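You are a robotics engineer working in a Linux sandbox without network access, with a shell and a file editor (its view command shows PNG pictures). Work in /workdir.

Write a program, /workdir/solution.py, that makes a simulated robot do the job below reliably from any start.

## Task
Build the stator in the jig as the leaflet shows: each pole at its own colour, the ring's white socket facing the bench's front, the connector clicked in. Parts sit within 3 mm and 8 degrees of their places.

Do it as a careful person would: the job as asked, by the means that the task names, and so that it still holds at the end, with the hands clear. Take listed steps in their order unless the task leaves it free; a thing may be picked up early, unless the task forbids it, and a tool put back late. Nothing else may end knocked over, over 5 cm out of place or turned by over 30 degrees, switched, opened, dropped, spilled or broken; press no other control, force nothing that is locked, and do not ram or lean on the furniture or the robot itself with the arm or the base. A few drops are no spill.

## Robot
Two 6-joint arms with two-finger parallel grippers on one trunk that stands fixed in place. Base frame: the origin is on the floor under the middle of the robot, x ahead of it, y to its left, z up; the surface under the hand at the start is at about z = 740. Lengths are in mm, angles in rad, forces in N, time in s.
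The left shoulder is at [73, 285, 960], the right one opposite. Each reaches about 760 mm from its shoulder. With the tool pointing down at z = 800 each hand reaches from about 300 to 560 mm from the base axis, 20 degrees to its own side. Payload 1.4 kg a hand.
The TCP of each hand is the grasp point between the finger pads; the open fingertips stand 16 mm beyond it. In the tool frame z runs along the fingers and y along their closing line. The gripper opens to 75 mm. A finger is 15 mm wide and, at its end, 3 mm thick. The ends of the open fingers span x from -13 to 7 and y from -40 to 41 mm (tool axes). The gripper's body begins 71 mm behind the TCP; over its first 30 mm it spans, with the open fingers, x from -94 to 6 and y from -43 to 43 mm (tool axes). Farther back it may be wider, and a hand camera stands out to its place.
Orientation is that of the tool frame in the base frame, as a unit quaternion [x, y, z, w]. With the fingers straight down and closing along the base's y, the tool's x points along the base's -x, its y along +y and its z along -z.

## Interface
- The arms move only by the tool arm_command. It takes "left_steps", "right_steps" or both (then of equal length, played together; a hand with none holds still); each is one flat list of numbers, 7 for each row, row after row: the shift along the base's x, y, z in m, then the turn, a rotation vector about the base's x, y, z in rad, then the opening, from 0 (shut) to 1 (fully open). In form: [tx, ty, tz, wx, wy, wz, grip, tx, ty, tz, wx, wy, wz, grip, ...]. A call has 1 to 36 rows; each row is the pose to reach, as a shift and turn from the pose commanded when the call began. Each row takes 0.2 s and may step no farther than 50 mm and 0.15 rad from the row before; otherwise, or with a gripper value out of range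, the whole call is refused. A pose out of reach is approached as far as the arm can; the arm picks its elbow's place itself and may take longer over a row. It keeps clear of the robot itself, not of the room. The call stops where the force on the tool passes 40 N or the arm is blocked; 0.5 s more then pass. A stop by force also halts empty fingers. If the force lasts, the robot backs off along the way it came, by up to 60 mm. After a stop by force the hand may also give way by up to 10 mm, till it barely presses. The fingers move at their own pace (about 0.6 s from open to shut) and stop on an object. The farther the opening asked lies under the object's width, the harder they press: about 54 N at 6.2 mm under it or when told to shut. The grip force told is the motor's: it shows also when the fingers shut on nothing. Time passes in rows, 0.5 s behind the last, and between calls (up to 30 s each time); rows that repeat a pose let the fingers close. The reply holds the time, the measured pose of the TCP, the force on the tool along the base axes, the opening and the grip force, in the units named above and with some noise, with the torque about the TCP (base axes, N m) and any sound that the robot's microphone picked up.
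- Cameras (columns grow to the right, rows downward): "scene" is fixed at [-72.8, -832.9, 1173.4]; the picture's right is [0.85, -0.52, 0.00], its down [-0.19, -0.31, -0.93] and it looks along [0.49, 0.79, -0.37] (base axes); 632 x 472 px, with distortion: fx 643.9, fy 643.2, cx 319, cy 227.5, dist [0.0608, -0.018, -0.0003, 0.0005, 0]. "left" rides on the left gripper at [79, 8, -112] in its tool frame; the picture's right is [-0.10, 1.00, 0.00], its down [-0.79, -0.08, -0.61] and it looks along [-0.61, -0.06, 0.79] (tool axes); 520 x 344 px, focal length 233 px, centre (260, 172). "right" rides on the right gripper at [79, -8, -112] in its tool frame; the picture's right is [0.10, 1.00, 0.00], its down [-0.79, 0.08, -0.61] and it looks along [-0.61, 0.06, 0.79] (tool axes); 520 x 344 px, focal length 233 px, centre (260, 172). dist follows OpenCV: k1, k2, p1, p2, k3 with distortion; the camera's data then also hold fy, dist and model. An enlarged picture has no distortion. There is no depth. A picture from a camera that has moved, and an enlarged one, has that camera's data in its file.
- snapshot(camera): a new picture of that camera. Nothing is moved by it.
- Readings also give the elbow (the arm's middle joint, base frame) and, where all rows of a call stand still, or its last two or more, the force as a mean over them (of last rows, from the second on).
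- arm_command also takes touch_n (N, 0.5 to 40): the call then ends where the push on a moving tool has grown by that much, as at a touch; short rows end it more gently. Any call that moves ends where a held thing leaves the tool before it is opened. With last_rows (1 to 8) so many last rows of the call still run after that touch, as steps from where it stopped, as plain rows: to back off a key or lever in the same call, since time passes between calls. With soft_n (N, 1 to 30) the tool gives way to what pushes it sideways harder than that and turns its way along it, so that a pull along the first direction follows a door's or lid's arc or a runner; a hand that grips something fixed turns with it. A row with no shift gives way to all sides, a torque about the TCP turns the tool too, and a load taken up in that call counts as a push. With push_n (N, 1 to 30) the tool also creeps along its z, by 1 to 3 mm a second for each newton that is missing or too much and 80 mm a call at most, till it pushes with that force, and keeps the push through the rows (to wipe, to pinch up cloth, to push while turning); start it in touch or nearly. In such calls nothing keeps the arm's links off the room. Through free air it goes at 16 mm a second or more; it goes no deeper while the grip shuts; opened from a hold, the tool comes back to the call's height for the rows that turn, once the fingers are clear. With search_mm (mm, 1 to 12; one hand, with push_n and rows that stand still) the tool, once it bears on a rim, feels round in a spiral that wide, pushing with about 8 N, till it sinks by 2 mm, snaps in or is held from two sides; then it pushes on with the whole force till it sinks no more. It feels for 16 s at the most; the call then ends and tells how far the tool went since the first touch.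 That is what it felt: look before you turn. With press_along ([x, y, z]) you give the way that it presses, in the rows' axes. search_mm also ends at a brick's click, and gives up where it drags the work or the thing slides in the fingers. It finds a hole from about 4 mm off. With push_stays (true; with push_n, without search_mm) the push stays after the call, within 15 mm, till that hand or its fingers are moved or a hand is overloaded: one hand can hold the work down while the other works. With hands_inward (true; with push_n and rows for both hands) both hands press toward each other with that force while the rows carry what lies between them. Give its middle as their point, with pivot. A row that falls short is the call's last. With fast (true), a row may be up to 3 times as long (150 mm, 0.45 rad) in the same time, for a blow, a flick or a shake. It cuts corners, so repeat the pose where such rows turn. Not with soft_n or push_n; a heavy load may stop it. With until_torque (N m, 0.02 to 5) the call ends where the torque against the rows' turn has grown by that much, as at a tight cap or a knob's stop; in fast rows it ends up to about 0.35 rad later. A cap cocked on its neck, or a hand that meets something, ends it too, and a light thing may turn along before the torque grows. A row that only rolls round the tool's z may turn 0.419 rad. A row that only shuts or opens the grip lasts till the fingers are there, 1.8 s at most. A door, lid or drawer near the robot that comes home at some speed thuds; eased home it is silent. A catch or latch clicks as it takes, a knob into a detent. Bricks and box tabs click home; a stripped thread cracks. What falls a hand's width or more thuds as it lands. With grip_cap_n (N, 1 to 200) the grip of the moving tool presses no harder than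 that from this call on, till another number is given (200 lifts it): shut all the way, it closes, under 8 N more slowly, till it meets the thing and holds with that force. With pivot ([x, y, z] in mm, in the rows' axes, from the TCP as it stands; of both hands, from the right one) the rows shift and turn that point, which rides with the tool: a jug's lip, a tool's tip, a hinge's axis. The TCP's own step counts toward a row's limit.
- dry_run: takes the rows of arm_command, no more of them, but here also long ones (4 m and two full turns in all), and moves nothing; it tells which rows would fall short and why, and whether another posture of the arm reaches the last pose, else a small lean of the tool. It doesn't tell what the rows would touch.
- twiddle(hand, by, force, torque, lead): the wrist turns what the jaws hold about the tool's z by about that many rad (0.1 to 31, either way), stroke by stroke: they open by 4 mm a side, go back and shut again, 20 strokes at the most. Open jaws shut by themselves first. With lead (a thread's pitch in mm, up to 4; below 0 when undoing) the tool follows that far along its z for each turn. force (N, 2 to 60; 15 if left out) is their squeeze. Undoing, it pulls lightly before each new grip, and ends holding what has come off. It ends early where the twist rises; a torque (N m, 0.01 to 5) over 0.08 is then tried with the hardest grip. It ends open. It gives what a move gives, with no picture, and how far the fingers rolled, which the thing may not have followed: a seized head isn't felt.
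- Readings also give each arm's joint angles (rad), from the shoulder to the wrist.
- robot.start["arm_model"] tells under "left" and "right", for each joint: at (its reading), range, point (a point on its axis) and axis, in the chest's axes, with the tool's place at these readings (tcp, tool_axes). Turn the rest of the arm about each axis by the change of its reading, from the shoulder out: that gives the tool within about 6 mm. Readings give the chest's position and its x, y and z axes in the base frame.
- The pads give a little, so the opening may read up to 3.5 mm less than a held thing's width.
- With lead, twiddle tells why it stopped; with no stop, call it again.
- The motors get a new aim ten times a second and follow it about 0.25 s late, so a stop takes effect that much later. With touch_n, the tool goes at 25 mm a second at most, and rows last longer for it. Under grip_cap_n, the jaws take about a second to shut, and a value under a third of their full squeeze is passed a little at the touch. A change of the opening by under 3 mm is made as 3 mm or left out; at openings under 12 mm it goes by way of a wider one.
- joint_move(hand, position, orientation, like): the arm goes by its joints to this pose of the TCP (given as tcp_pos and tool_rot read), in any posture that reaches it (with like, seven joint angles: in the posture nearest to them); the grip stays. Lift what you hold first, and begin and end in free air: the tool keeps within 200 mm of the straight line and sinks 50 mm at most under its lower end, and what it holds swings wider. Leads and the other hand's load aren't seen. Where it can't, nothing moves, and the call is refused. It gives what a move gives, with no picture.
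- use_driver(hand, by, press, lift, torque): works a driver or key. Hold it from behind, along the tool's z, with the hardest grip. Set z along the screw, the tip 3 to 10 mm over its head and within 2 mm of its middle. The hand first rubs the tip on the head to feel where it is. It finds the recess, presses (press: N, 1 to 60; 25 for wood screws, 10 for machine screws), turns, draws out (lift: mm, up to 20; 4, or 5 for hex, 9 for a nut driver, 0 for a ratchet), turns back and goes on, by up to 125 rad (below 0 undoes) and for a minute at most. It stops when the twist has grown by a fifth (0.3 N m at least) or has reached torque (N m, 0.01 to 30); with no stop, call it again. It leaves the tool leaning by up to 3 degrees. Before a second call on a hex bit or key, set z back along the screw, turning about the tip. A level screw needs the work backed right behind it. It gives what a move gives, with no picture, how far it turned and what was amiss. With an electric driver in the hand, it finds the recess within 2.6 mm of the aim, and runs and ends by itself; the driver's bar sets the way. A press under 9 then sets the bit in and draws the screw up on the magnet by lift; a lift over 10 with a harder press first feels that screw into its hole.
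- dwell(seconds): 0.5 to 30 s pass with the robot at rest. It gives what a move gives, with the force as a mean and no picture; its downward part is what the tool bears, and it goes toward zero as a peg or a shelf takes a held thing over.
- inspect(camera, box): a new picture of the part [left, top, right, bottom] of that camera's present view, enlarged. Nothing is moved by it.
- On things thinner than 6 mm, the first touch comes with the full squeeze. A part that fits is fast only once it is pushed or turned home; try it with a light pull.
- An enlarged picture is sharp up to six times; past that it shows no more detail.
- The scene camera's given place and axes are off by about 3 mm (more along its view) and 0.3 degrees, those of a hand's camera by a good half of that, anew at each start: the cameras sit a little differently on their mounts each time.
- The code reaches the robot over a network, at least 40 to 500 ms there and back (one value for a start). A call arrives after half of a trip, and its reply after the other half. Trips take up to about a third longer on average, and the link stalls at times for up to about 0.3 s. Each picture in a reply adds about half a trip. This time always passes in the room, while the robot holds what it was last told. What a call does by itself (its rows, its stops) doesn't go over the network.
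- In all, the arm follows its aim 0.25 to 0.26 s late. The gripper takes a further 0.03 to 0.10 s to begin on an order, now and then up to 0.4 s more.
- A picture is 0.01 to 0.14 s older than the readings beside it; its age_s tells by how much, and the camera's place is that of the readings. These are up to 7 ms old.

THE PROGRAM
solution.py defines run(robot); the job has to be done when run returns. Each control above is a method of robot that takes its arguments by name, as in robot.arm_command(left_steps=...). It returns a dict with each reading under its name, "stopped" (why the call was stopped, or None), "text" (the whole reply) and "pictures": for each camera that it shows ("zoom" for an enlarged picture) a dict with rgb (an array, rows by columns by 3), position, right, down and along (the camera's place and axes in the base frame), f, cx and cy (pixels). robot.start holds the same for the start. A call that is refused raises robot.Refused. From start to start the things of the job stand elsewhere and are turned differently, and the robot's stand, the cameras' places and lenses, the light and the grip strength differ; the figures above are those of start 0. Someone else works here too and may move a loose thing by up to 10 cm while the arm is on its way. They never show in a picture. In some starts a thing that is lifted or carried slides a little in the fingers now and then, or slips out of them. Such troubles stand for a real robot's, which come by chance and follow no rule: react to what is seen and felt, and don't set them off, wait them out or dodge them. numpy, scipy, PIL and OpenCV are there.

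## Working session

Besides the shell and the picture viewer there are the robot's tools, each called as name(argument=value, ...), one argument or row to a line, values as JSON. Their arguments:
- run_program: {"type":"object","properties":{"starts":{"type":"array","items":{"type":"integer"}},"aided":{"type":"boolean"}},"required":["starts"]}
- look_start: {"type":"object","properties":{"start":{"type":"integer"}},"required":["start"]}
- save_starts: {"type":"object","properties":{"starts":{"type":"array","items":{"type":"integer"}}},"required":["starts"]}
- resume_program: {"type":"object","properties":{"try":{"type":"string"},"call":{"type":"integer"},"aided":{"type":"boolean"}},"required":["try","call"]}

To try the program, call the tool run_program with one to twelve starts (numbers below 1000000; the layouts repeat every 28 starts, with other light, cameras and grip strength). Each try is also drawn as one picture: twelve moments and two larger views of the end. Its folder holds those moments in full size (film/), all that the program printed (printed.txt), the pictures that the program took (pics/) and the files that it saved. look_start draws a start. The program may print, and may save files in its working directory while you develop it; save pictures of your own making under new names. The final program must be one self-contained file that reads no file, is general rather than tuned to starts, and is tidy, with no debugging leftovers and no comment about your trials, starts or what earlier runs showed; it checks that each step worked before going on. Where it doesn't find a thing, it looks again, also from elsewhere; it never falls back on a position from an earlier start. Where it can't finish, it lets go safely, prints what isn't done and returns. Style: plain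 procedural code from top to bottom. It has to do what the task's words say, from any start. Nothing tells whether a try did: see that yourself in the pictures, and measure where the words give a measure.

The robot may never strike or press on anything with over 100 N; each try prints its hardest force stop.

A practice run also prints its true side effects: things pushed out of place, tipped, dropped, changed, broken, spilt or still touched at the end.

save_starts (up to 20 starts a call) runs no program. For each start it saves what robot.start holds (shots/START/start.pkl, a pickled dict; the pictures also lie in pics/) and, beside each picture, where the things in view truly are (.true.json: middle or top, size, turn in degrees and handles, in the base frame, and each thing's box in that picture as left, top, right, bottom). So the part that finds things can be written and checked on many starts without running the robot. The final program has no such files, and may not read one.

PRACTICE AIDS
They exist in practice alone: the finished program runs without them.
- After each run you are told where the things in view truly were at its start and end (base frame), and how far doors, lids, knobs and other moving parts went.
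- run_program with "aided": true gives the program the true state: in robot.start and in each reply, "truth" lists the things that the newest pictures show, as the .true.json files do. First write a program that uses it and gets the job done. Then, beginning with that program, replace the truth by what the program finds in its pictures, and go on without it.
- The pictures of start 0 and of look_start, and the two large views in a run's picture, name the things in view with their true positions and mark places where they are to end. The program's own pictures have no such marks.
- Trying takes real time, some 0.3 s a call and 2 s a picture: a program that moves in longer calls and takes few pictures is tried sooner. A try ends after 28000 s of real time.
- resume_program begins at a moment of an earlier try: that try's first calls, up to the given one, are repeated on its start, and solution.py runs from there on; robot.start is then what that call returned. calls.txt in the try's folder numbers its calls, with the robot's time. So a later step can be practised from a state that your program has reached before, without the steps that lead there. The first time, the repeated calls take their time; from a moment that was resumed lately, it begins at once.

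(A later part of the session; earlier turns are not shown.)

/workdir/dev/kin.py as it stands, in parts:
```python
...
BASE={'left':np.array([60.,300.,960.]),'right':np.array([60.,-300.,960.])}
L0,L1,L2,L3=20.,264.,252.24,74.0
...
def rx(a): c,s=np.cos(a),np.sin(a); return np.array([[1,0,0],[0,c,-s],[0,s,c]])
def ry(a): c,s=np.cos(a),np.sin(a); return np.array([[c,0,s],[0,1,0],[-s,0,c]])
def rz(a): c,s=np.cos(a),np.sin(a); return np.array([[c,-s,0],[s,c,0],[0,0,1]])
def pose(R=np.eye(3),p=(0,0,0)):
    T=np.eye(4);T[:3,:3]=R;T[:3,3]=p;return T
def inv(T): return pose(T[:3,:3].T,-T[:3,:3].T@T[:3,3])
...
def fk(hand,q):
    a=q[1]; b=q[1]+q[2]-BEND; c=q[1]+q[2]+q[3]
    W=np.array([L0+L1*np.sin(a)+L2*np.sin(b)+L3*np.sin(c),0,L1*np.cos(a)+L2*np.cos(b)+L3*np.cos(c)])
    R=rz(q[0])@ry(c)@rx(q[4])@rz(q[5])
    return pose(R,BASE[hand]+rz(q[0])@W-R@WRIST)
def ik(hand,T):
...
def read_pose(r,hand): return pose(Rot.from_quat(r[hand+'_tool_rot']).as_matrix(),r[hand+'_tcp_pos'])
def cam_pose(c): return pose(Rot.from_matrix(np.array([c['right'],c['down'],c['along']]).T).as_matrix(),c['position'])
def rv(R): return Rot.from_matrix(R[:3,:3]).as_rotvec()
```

View /workdir/tmp/a.png

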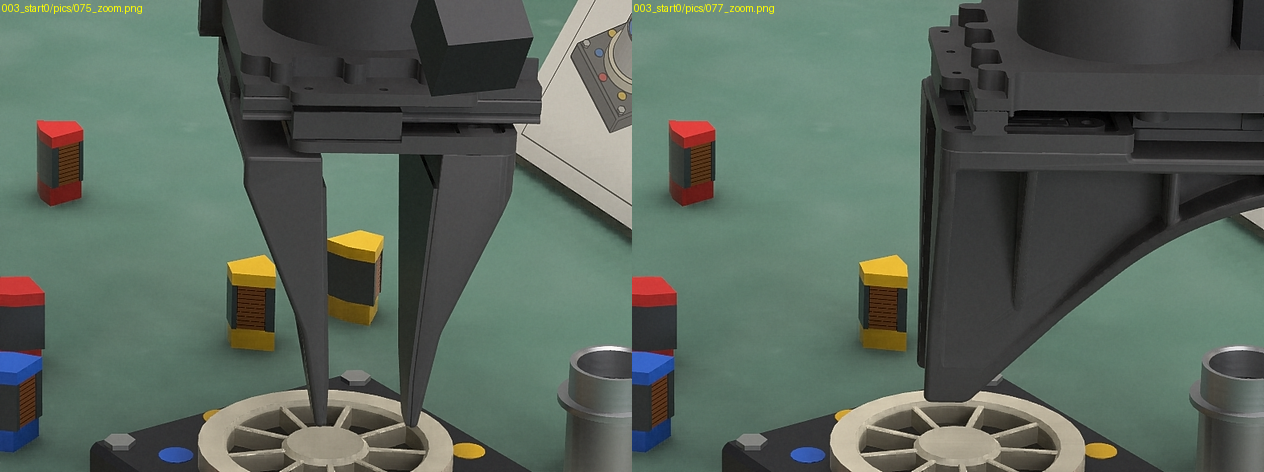

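```bash
cd /workdir; cat > dev/exp.py <<'E'
CAM={'right':pose(Rot.from_rotvec([-0.535,-0.483,1.4145]).as_matrix(),[79.9,-6.35,-111.8]),'left':pose(Rot.from_rotvec([-0.4973,-0.5476,1.6012]).as_matrix(),[79.75,7.8,-110.9])}
S={}
LOG=[]
def begin(robot):
    S['robot']=robot
    S['cmd']={h:read_pose(robot.start,h) for h in BASE}
    S['grip']={h:1. for h in BASE}
    S['r']={h:robot.start for h in BASE}
def send(h,Ts,tag='',**kw):
    C=S['cmd'][h]
    rows=[list((T[:3,3]-C[:3,3])/1000)+list(rv(T[:3,:3]@C[:3,:3].T))+[S['grip'][h]] for T in Ts]
    r=S['robot'].arm_command(**{h+'_steps':[float(x) for x in np.ravel(rows)]},**kw)
    S['cmd'][h]=Ts[-1]; S['r'][h]=r
    if r['stopped']: print('STOP',r['text'])
    LOG.append(dict(kind='move',hand=h,cmd=Ts[-1],r=r,tag=tag,n=len(Ts)))
    return r
def go(h,T,hold=0,tag='',v=25,w=0.12,**kw):
    C=S['cmd'][h]; d=T[:3,3]-C[:3,3]; o=rv(T[:3,:3]@C[:3,:3].T)
    n=int(max(np.linalg.norm(d)/v,np.linalg.norm(o)/w))+1
    Ts=[pose(Rot.from_rotvec(o*k/n).as_matrix()@C[:3,:3],C[:3,3]+d*k/n) for k in range(1,n+1)]+[T]*hold
    for i in range(0,len(Ts),36): r=send(h,Ts[i:i+36],tag,**kw)
    return r
def tool(p,yaw=0,tilt=0,roll=0): return pose(rz(np.radians(yaw))@ry(np.pi+np.radians(tilt))@rx(np.radians(roll)),p)
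def zoom(h,P,half,tag=''):
    v=(inv(read_pose(S['r'][h],h)@CAM[h])@np.r_[P,1])[:3]
    u=260+233.1*v[0]/v[2]; w=172+233.1*v[1]/v[2]; s=half*233.1/v[2]
    u=np.clip(u,1.51*s,520-1.51*s); w=np.clip(w,s,344-s)
    q=S['robot'].inspect(camera=h,box=[float(x) for x in (u-s*1.51,w-s,u+s*1.51,w+s)])
    LOG.append(dict(kind='pic',hand=h,pic=q['pictures']['zoom'],tag=tag,cmd=S['cmd'][h],r=S['r'][h]))
def szoom(P,half,tag=''):
    c=S['robot'].start['pictures']['scene']
    v=(inv(cam_pose(c))@np.r_[P,1])[:3]
    u=c['cx']+c['f']*v[0]/v[2]; w=c['cy']+c['f']*v[1]/v[2]; s=half*c['f']/v[2]
    q=S['robot'].inspect(camera='scene',box=[float(x) for x in (u-s*1.34,w-s,u+s*1.34,w+s)])
    LOG.append(dict(kind='pic',hand='scene',pic=q['pictures']['zoom'],tag=tag))
def save(): pickle.dump(LOG,open('log.pkl','wb'))
E
cat dev/kin.py dev/exp.py - > solution.py <<'E'
def run(robot):
    begin(robot); h='right'; J=[450,-150,755]
    go('left',tool([300,300,950]))
    T0=tool([440,-150,830]); go(h,T0,3); q0=ik(h,T0)
    amp=np.array([1,1.3,1.3,2,2,2])*0.001
    for i,k in enumerate(list(range(1,26))+list(range(24,-26,-1))+list(range(-24,1))):
        send(h,[fk(h,q0+k*amp*[1,1,-1,1,1,1])],'ramp'); zoom(h,J,62,'ramp')
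    rng=np.random.default_rng(0)
    for i in range(60):
        go(h,fk(h,q0+rng.normal(size=6)*amp*10),0,'rand'); zoom(h,J,62,'rand')
        if i<10: send(h,[S['cmd'][h]]*10,'wait')
    for yaw in (0,40,80,120,60,20,-20,-60,-90,-40):
        for tilt,roll,z in ((0,0,820),(-25,0,825),(20,15,830),(0,-20,860)):
            T=tool([450,-150,z],yaw,tilt,roll); T[:3,3]=np.array(J)-(T[:3,2]*0.85+T[:3,0]*-0.2)*(z-750)/0.8
            q=ik(h,T)
            if q is None or abs(q[3])>1.5 or abs(q[5])>2.0: continue
            go(h,T,2,'pose'); zoom(h,J,66,'pose')
    save()
E
```

```text
(no output)
```

run_program(
  starts=[0,28],
)

```text
start 0: the program ran to its end; ended at 231 s after 392 calls; force stops 0; side effects: none; picture: runs/004_start0/film.png
truly, at the start (base frame, mm): red wound pole middle [336.0, -44.0, 753.0], turned -153.0 degrees; yellow wound pole middle [537.0, -32.0, 753.0], turned -158.0 degrees; blue wound pole middle [392.0, -54.0, 753.0], turned 45.0 degrees; red wound pole middle [424.0, -6.0, 753.0], turned -121.0 degrees; yellow wound pole middle [495.0, -32.0, 753.0], turned -24.0 degrees; blue wound pole middle [267.0, -2.0, 753.0], turned -157.0 degrees; red wound pole middle [511.0, 107.0, 753.0], turned 165.0 degrees; yellow wound pole middle [307.0, 7.0, 753.0], turned 156.0 degrees; blue wound pole middle [355.0, 59.0, 753.0], turned -150.0 degrees; stator shell middle [268.0, -348.0, 751.0], turned 92.0 degrees; bus ring middle [422.0, -430.0, 749.0], turned -69.0 degrees; rotor can middle [525.0, -169.0, 759.0], turned 154.0 degrees; phase connector middle [439.0, -352.0, 744.0], turned -173.0 degrees
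truly, at the end (base frame, mm): red wound pole middle [336.0, -44.0, 753.0], turned -153.0 degrees; yellow wound pole middle [537.0, -32.0, 753.0], turned -158.0 degrees; blue wound pole middle [392.0, -54.0, 753.0], turned 45.0 degrees; red wound pole middle [424.0, -6.0, 753.0], turned -121.0 degrees; yellow wound pole middle [495.0, -32.0, 753.0], turned -24.0 degrees; blue wound pole middle [267.0, -2.0, 753.0], turned -157.0 degrees; red wound pole middle [511.0, 107.0, 753.0], turned 165.0 degrees; yellow wound pole middle [307.0, 7.0, 753.0], turned 156.0 degrees; blue wound pole middle [355.0, 59.0, 753.0], turned -150.0 degrees; stator shell middle [268.0, -348.0, 751.0], turned 92.0 degrees; bus ring middle [422.0, -430.0, 749.0], turned -69.0 degrees; rotor can middle [525.0, -169.0, 759.0], turned 154.0 degrees; phase connector middle [439.0, -352.0, 744.0], turned -173.0 degrees; nine-pole stator leaflet middle [726.0, -166.0, 873.0], turned -100.0 degrees

start 28: the program ran to its end; ended at 243 s after 392 calls; force stops 0; side effects: none; picture: runs/004_start28/film.png
truly, at the start (base frame, mm): red wound pole middle [336.0, -44.0, 753.0], turned -153.0 degrees; yellow wound pole middle [537.0, -32.0, 753.0], turned -158.0 degrees; blue wound pole middle [392.0, -54.0, 753.0], turned 45.0 degrees; red wound pole middle [424.0, -6.0, 753.0], turned -121.0 degrees; yellow wound pole middle [495.0, -33.0, 753.0], turned -24.0 degrees; blue wound pole middle [267.0, -2.0, 753.0], turned -157.0 degrees; red wound pole middle [511.0, 107.0, 753.0], turned 165.0 degrees; yellow wound pole middle [307.0, 7.0, 753.0], turned 156.0 degrees; blue wound pole middle [355.0, 59.0, 753.0], turned -150.0 degrees; stator shell middle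 [268.0, -348.0, 751.0], turned 92.0 degrees; bus ring middle [422.0, -430.0, 749.0], turned -69.0 degrees; rotor can middle [525.0, -169.0, 759.0], turned 154.0 degrees; phase connector middle [439.0, -352.0, 744.0], turned -173.0 degrees; nine-pole stator leaflet middle [726.0, -166.0, 873.0], turned -100.0 degrees
truly, at the end (base frame, mm): red wound pole middle [336.0, -44.0, 753.0], turned -153.0 degrees; yellow wound pole middle [537.0, -32.0, 753.0], turned -158.0 degrees; blue wound pole middle [392.0, -54.0, 753.0], turned 45.0 degrees; red wound pole middle [424.0, -6.0, 753.0], turned -121.0 degrees; yellow wound pole middle [495.0, -33.0, 753.0], turned -24.0 degrees; blue wound pole middle [267.0, -2.0, 753.0], turned -157.0 degrees; red wound pole middle [511.0, 107.0, 753.0], turned 165.0 degrees; yellow wound pole middle [307.0, 7.0, 753.0], turned 156.0 degrees; blue wound pole middle [355.0, 59.0, 753.0], turned -150.0 degrees; bus ring middle [422.0, -430.0, 749.0], turned -69.0 degrees; rotor can middle [525.0, -169.0, 759.0], turned 154.0 degrees; phase connector middle [439.0, -352.0, 744.0], turned -173.0 degrees; nine-pole stator leaflet middle [726.0, -166.0, 873.0], turned -100.0 degrees
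```

```bash
cd /workdir; df -h . | tail -1; python3 -c "import matplotlib; print(matplotlib.__version__)"; python3 -c "import cv2,scipy,numpy; print(cv2.__version__,scipy.__version__,numpy.__version__)"; cat > tools/plot.py <<'E'
import numpy as np, cv2
COL=[(200,0,0),(0,0,220),(0,150,0),(200,120,0),(150,0,150),(0,160,160),(0,0,0)]
def panel(series,title='',w=400,h=260):
    im=np.full((h,w,3),255,np.uint8)
    X=np.concatenate([np.asarray(s[0],float) for s in series]);Y=np.concatenate([np.asarray(s[1],float) for s in series])
    x0,x1,y0,y1=np.nanmin(X),np.nanmax(X),np.nanmin(Y),np.nanmax(Y)
    if x1==x0:x1+=1
    if y1==y0:y1+=1
    f=lambda x,y:np.c_[45+(np.asarray(x,float)-x0)/(x1-x0)*(w-55),h-20-(np.asarray(y,float)-y0)/(y1-y0)*(h-40)]
    def ticks(a,b):
        s=10**np.floor(np.log10((b-a)/3)); s*=next(k for k in (1,2,5,10) if (b-a)/(s*k)<8)
        return np.arange(np.ceil(a/s),np.floor(b/s)+1)*s
    for t in ticks(x0,x1):
        p=f([t,t],[y0,y1]).astype(int);cv2.line(im,tuple(p[0]),tuple(p[1]),(220,220,220));cv2.putText(im,'%g'%round(t,6),(p[0,0]-10,h-5),0,0.35,(0,0,0),1,16)
    for t in ticks(y0,y1):
        p=f([x0,x1],[t,t]).astype(int);cv2.line(im,tuple(p[0]),tuple(p[1]),(220,220,220));cv2.putText(im,'%g'%round(t,6),(2,p[0,1]+3),0,0.35,(0,0,0),1,16)
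    for i,s in enumerate(series):
        p=f(s[0],s[1]);p=p[np.isfinite(p).all(1)].astype(np.int32)
        if len(s)<3 or s[2]!='.':cv2.polylines(im,[p],False,COL[i%7],1,16)
        for q in p:cv2.circle(im,tuple(map(int,q)),1 if len(s)<3 else 2,COL[i%7],-1)
    cv2.putText(im,title,(50,14),0,0.45,(0,0,0),1,16)
    return im
def grid(ims,cols,out):
    h=max(i.shape[0] for i in ims);w=max(i.shape[1] for i in ims);rows=-(-len(ims)//cols)
    M=np.zeros((rows*h,cols*w,3),np.uint8)
    for k,i in enumerate(ims):M[k//cols*h:k//cols*h+i.shape[0],k%cols*w:k%cols*w+i.shape[1]]=i
    cv2.imwrite(out,M[...,::-1])
E
cat >> dev/kin.py <<'E'
def read_joints(r,hand):
    T=read_pose(r,hand)
    q=np.array(r[hand+'_joint angles'])[[0,1,3,4,5,6]]-[0,0,0,0,np.pi/2,0]
    if hand=='left': q=q*[-1,1,1,1,-1,-1]
    def res(x):
        F=fk(hand,x); el=BASE[hand]+rz(x[0])@[L0+L1*np.sin(x[1]),0,L1*np.cos(x[1])]
        return np.r_[(F-T)[:3,3]/0.1,rv(F[:3,:3]@T[:3,:3].T)/0.001,(x-q)/0.0007,(el-r[hand+'_elbow'])/0.1]
    r0=res(q); Jm=np.array([(res(q+d)-r0)/1e-5 for d in np.eye(6)*1e-5]).T
    d=np.linalg.lstsq(Jm,-r0,rcond=None)[0]
    read_joints.res=r0+Jm@d
    return q+d
E
cat > tmp/t.py <<'E'
import sys; sys.path[:0]=['dev','tools']
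from kin import *
from plot import *
np.set_printoptions(precision=2,suppress=True,linewidth=150)
ims=[]
for run in ('004_start0','004_start28'):
  L=pickle.load(open(f'runs/{run}/log.pkl','rb'))
  for tag in ('ramp','rand'):
    M=[e for e in L if e['kind']=='move' and e['tag']==tag]
    qc=np.array([ik('right',e['cmd']) for e in M]); R=[]; qm=[]
    for e in M: qm.append(read_joints(e['r'],'right')); R.append(read_joints.res)
    qm=np.array(qm); print(np.mean(R,0),'\n',np.std(R,0))
    for j in range(6):
        if tag=='ramp': ims.append(panel([((qc[:,j]-qc[-1,j])*1e3,(qm[:,j]-qc[-1,j])*1e3)],f'{run} j{j+1}',320,240))
        else: ims.append(panel([((qc[1:,j]-qm[:-1,j])*1e3,(qc[1:,j]-qm[1:,j])*1e3,'.')],f'err before/after j{j+1}',320,240))
grid(ims,6,'tmp/a.png')
E
python3 tmp/t.py
```

```text
/dev/vda        252G  1.7G   80G   3% /
4.12.0 1.16.1 2.3.5
[-0.03  0.14 -0.4   0.01 -0.1   0.09 -0.19  0.11 -0.41  0.24  0.11  0.02 -0.75 -0.45 -0.03] 
 [0.46 0.98 0.9  0.89 0.83 0.68 0.84 0.95 0.98 0.77 0.89 0.49 2.65 2.38 2.72]
[-0.01  0.22 -0.08 -0.07 -0.08  0.03  0.1  -0.24  0.05  0.16  0.17 -0.05  0.09 -0.48 -0.15] 
 [0.56 0.91 0.99 0.8  0.8  0.73 0.92 0.96 0.98 0.88 0.87 0.5  2.34 2.36 2.71]
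[-0.05 -0.02  0.37 -0.01 -0.16  0.09  0.09 -0.33  0.5  -0.1  -0.01  0.07  0.27 -0.01 -0.8 ] 
 [0.54 0.73 0.92 0.73 0.75 0.7  1.11 1.07 0.98 0.8  0.75 0.42 2.17 2.13 1.58]
[-0.04  0.17  0.   -0.    0.04  0.15 -0.06 -0.16  0.02  0.01  0.21  0.05  0.33 -0.28  0.09] 
 [0.55 0.93 0.81 0.96 0.71 0.64 0.83 1.12 0.91 0.82 0.95 0.41 2.25 2.33 2.75]Traceback (most recent call last):
  File "<string>", line 1, in <module>
    import matplotlib; print(matplotlib.__version__)
    ^^^^^^^^^^^^^^^^^
ModuleNotFoundError: No module named 'matplotlib'
```

View /workdir/tmp/a.png

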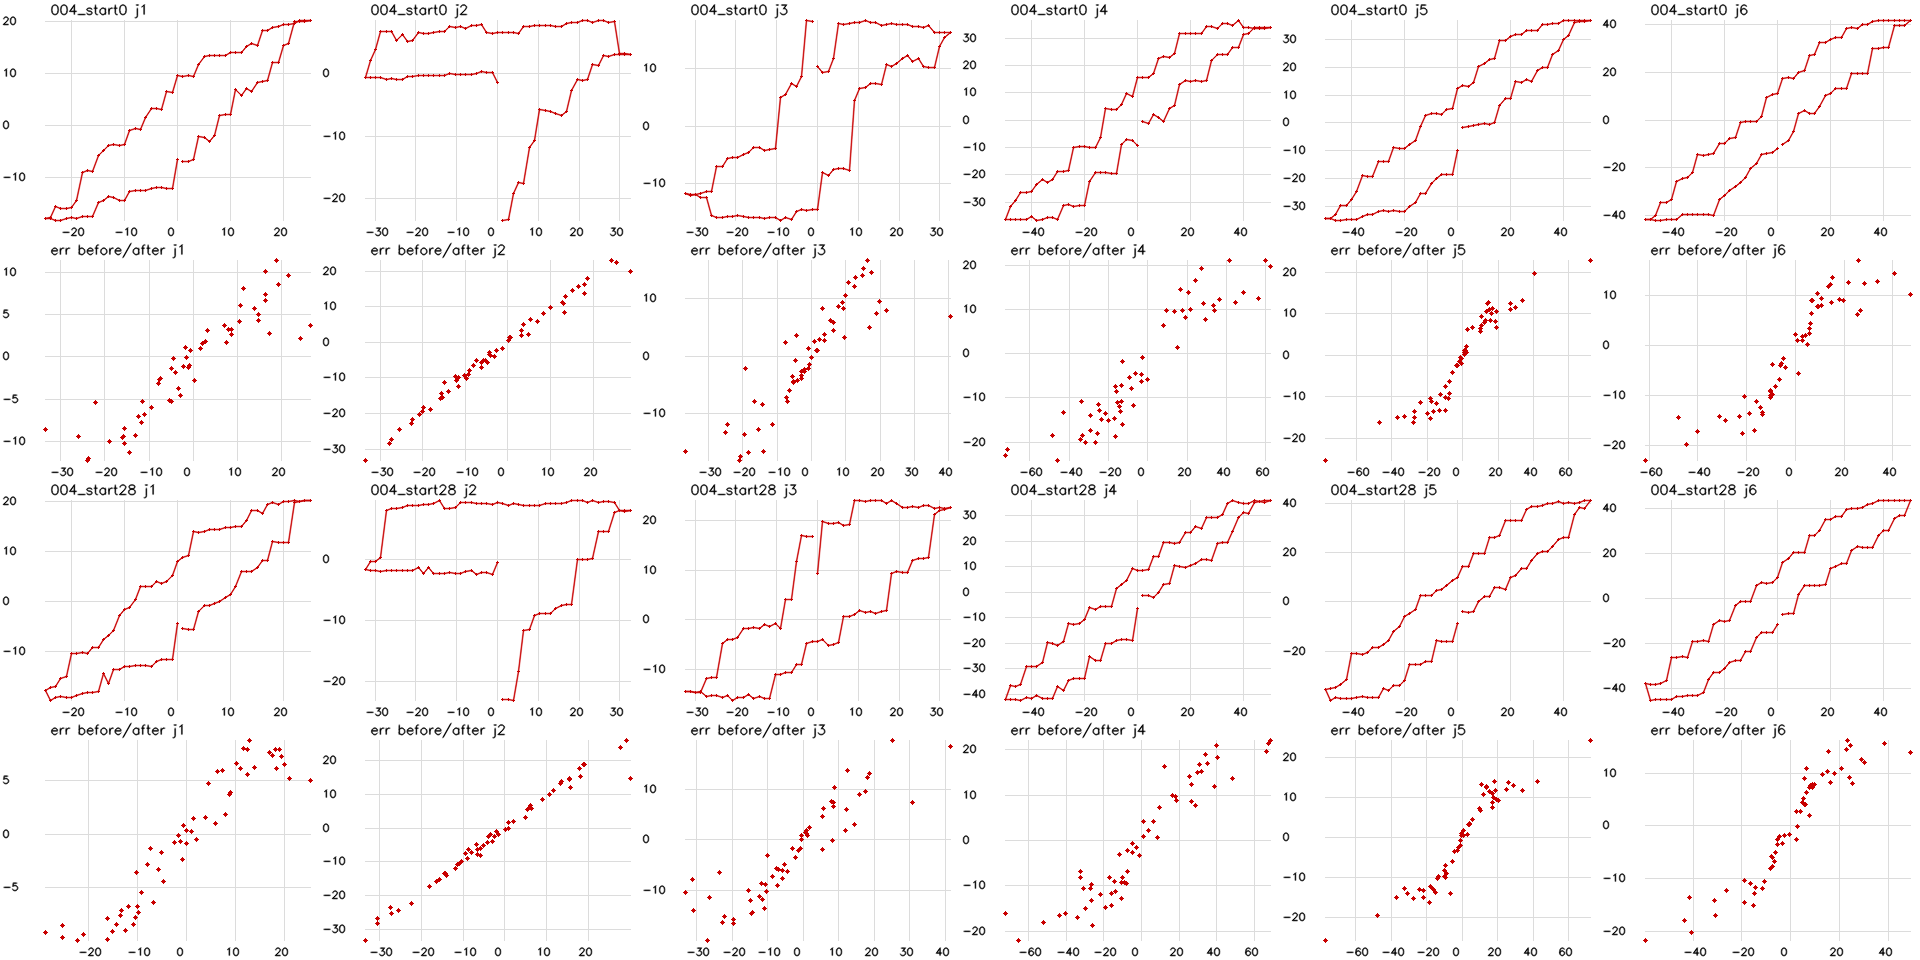

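```bash
cd /workdir; cat dev/kin.py dev/exp.py - > solution.py <<'E'
def run(robot):
    begin(robot); h='right'; J=[450,-150,758]
    go('left',tool([300,300,950]))
    things={'jig':(J,24),'pole':([336,-44,753],22),'pole2':([392,-54,753],22),'shell':([268,-348,751],42),'ring':([422,-430,749],38),'can':([525,-169,759],32),'conn':([439,-352,744],22),'holder':([495,-375,744],30)}
    for n,(P,half) in things.items(): szoom(P,max(half,55),n)
    for n,(P,half) in things.items():
        for yaw,tilt in ((0,0),(0,25),(0,-25),(60,0),(100,0),(-50,0),(-90,0)):
            if n=='shell' and tilt<0: continue
            T=tool(P,yaw,tilt); ray=(T@CAM[h])[:3,:3]@[0,-0.25,1]; c=(T@CAM[h])[:3,3]
            dz=815-P[2]
            T[:3,3]+=np.array(P)-(c+ray*(P[2]-c[2]-dz)/ray[2])
            q=ik(h,T)
            if q is None or abs(q[3])>1.5 or abs(q[5])>2.0 or T[0,3]<260 or (T@CAM[h])[0,3]<200: continue
            go(h,T,2,n); zoom(h,P,half,n)
            if n=='jig': zoom(h,P,60,'jigwide')
    save()
E
```

```text
(no output)
```

run_program(
  starts=[0],
)

```text
start 0: the program ran to its end; ended at 141 s after 101 calls; force stops 0; side effects: none; picture: runs/005_start0/film.png
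truly, at the start (base frame, mm): red wound pole middle [336.0, -44.0, 753.0], turned -153.0 degrees; yellow wound pole middle [537.0, -32.0, 753.0], turned -158.0 degrees; blue wound pole middle [392.0, -54.0, 753.0], turned 45.0 degrees; red wound pole middle [424.0, -6.0, 753.0], turned -121.0 degrees; yellow wound pole middle [495.0, -32.0, 753.0], turned -24.0 degrees; blue wound pole middle [267.0, -2.0, 753.0], turned -157.0 degrees; red wound pole middle [511.0, 107.0, 753.0], turned 165.0 degrees; yellow wound pole middle [307.0, 7.0, 753.0], turned 156.0 degrees; blue wound pole middle [355.0, 59.0, 753.0], turned -150.0 degrees; stator shell middle [268.0, -348.0, 751.0], turned 92.0 degrees; bus ring middle [422.0, -430.0, 749.0], turned -69.0 degrees; rotor can middle [525.0, -169.0, 759.0], turned 154.0 degrees; phase connector middle [439.0, -352.0, 744.0], turned -173.0 degrees
truly, at the end (base frame, mm): red wound pole middle [336.0, -44.0, 753.0], turned -153.0 degrees; yellow wound pole middle [537.0, -32.0, 753.0], turned -158.0 degrees; blue wound pole middle [392.0, -54.0, 753.0], turned 45.0 degrees; red wound pole middle [424.0, -6.0, 753.0], turned -121.0 degrees; yellow wound pole middle [495.0, -32.0, 753.0], turned -24.0 degrees; blue wound pole middle [267.0, -2.0, 753.0], turned -157.0 degrees; red wound pole middle [511.0, 107.0, 753.0], turned 165.0 degrees; yellow wound pole middle [307.0, 7.0, 753.0], turned 156.0 degrees; blue wound pole middle [355.0, 59.0, 753.0], turned -150.0 degrees; stator shell middle [268.0, -348.0, 751.0], turned 92.0 degrees; bus ring middle [422.0, -430.0, 749.0], turned -69.0 degrees; rotor can middle [567.0, -102.0, 759.0], turned 160.0 degrees; phase connector middle [439.0, -352.0, 744.0], turned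 -173.0 degrees; nine-pole stator leaflet middle [726.0, -166.0, 873.0], turned -100.0 degrees
```

```bash
cd /workdir; cat > tools/showlog.py <<'E'
import sys,pickle,cv2; sys.path.insert(0,'tools')
from plot import *
L=[e for e in pickle.load(open(f'runs/{sys.argv[1]}/log.pkl','rb')) if e['kind']=='pic']
ims=[]
for i,e in enumerate(L):
    if e['tag'] in sys.argv[3:] or str(i) in sys.argv[3:]:
        im=e['pic']['rgb'].copy(); cv2.putText(im,f"{i} {e['tag']}",(4,14),0,0.5,(255,255,0),1,16); ims.append(im)
grid(ims,int(sys.argv[2]),'tmp/a.png')
print([(i,e['tag']) for i,e in enumerate(L)] if len(L)<80 else len(L))
E
python3 tools/showlog.py 005_start0 3 8 10 12 22 23 24 25 26 27
```

```text
[(0, 'jig'), (1, 'pole'), (2, 'pole2'), (3, 'shell'), (4, 'ring'), (5, 'can'), (6, 'conn'), (7, 'holder'), (8, 'jig'), (9, 'jigwide'), (10, 'jig'), (11, 'jigwide'), (12, 'jig'), (13, 'jigwide'), (14, 'jig'), (15, 'jigwide'), (16, 'jig'), (17, 'jigwide'), (18, 'jig'), (19, 'jigwide'), (20, 'pole'), (21, 'pole'), (22, 'pole'), (23, 'pole'), (24, 'pole2'), (25, 'pole2'), (26, 'pole2'), (27, 'pole2'), (28, 'pole2'), (29, 'shell'), (30, 'shell'), (31, 'shell'), (32, 'shell'), (33, 'shell'), (34, 'ring'), (35, 'ring'), (36, 'ring'), (37, 'ring'), (38, 'ring'), (39, 'ring'), (40, 'can'), (41, 'can'), (42, 'can'), (43, 'can'), (44, 'can'), (45, 'conn'), (46, 'conn'), (47, 'conn'), (48, 'conn'), (49, 'conn'), (50, 'conn'), (51, 'holder'), (52, 'holder'), (53, 'holder'), (54, 'holder'), (55, 'holder'), (56, 'holder')]
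```

View /workdir/tmp/a.png

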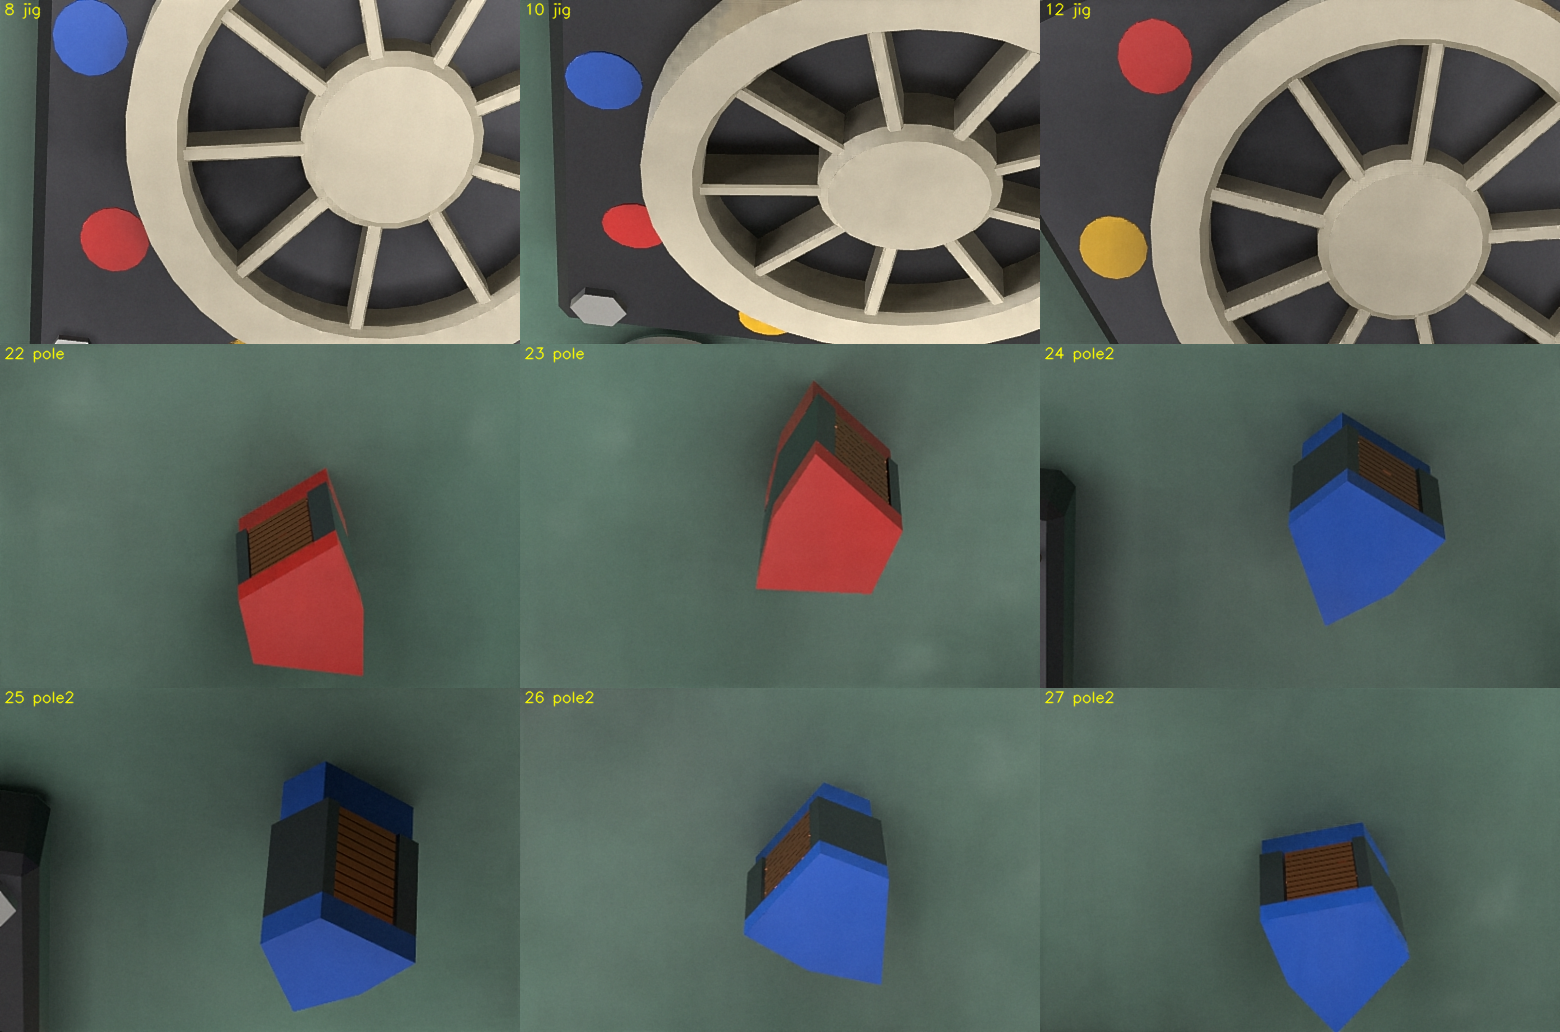

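```bash
cd /workdir; python3 tools/showlog.py 005_start0 4 29 30 34 35 37 40 41 45 46 48 51 52 >/dev/null
```

```text
(no output)
```

View /workdir/tmp/a.png

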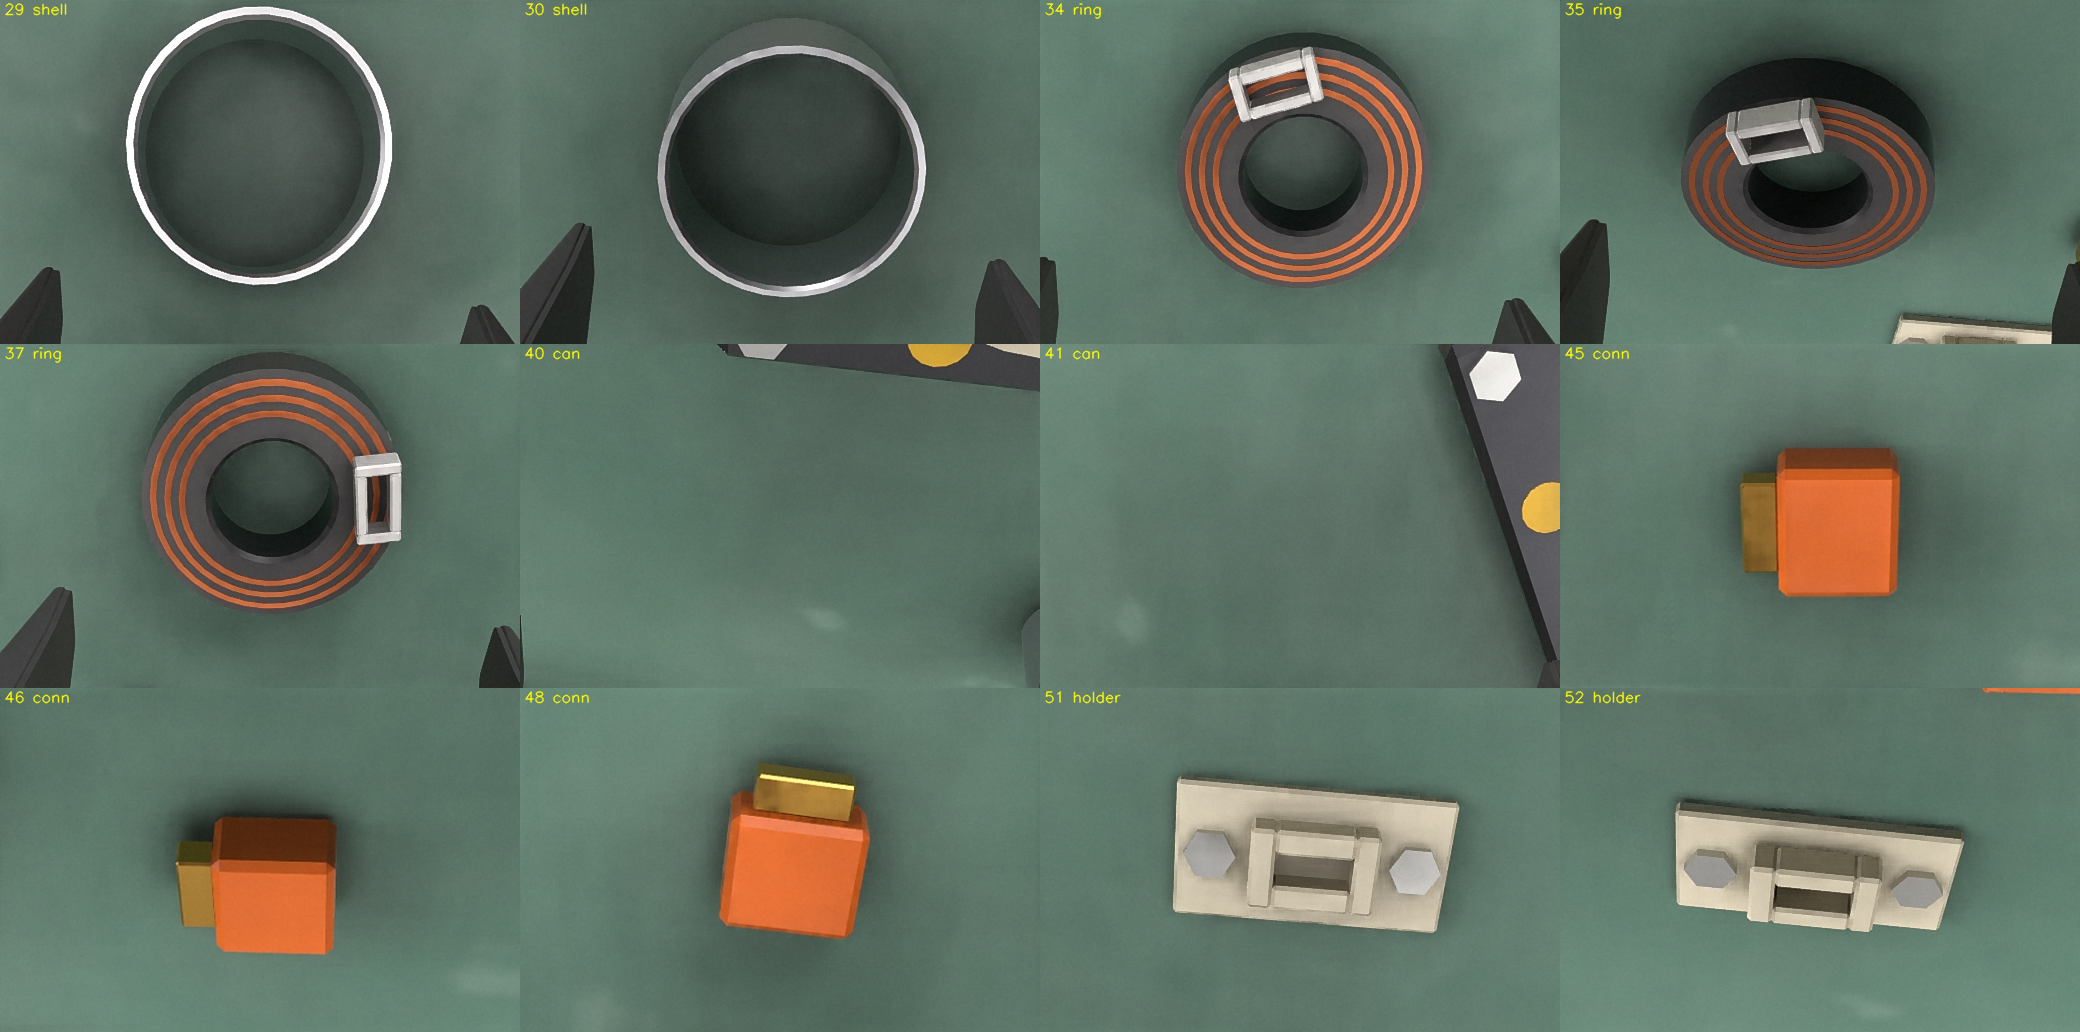

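```bash
cd /workdir; cat > tmp/t.py <<'E'
import sys,json; sys.path[:0]=['dev','tools']
from kin import *
from plot import *
ims=[]
for s in range(14):
    p=pickle.load(open(f'shots/{s}/start.pkl','rb'))
    o=[]
    for h in ('left','right','scene'):
        im=p['pictures'][h]['rgb'].astype(float)
        a=im[:130] if h!='scene' else im
        m=(a[...,1]>a[...,0]*1.12)
        o.append(np.median(a[m],0))
    print(s,*o)
    if s>1: ims.append(p['pictures']['right']['rgb'][:260])
grid(ims,3,'tmp/a.png')
E
python3 tmp/t.py
```

```text
0 [106. 141. 129.] [116. 146. 131.] [102. 131. 117.]
1 [ 91. 143. 136.] [ 93. 118. 101.] [109. 142. 122.]
2 [122. 161. 138.] [132. 155. 127.] [103. 126. 102.]
3 [111. 133. 109.] [118. 142. 116.] [115. 138. 112.]
4 [101. 124.  99.] [ 95. 122.  98.] [ 97. 126. 105.]
5 [118. 155. 135.] [105. 137. 116.] [104. 138. 119.]
6 [113. 146. 123.] [113. 144. 120.] [111. 144. 121.]
7 [121. 155. 134.] [107. 134. 114.] [ 91. 118.  99.]
8 [ 97. 130. 120.] [120. 154. 140.] [ 98. 133. 125.]
9 [129. 160. 136.] [132. 162. 135.] [126. 160. 135.]
10 [ 85.  112.   96.5] [101. 134. 120.] [ 90. 114.  98.]
11 [ 97. 129. 114.] [ 99. 126. 108.] [ 98. 129. 105.]
12 [106. 148. 138.] [128. 167. 151.] [109. 148. 138.]
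13 [110. 149. 138.] [ 94. 123. 109.] [ 91. 118. 105.]
```

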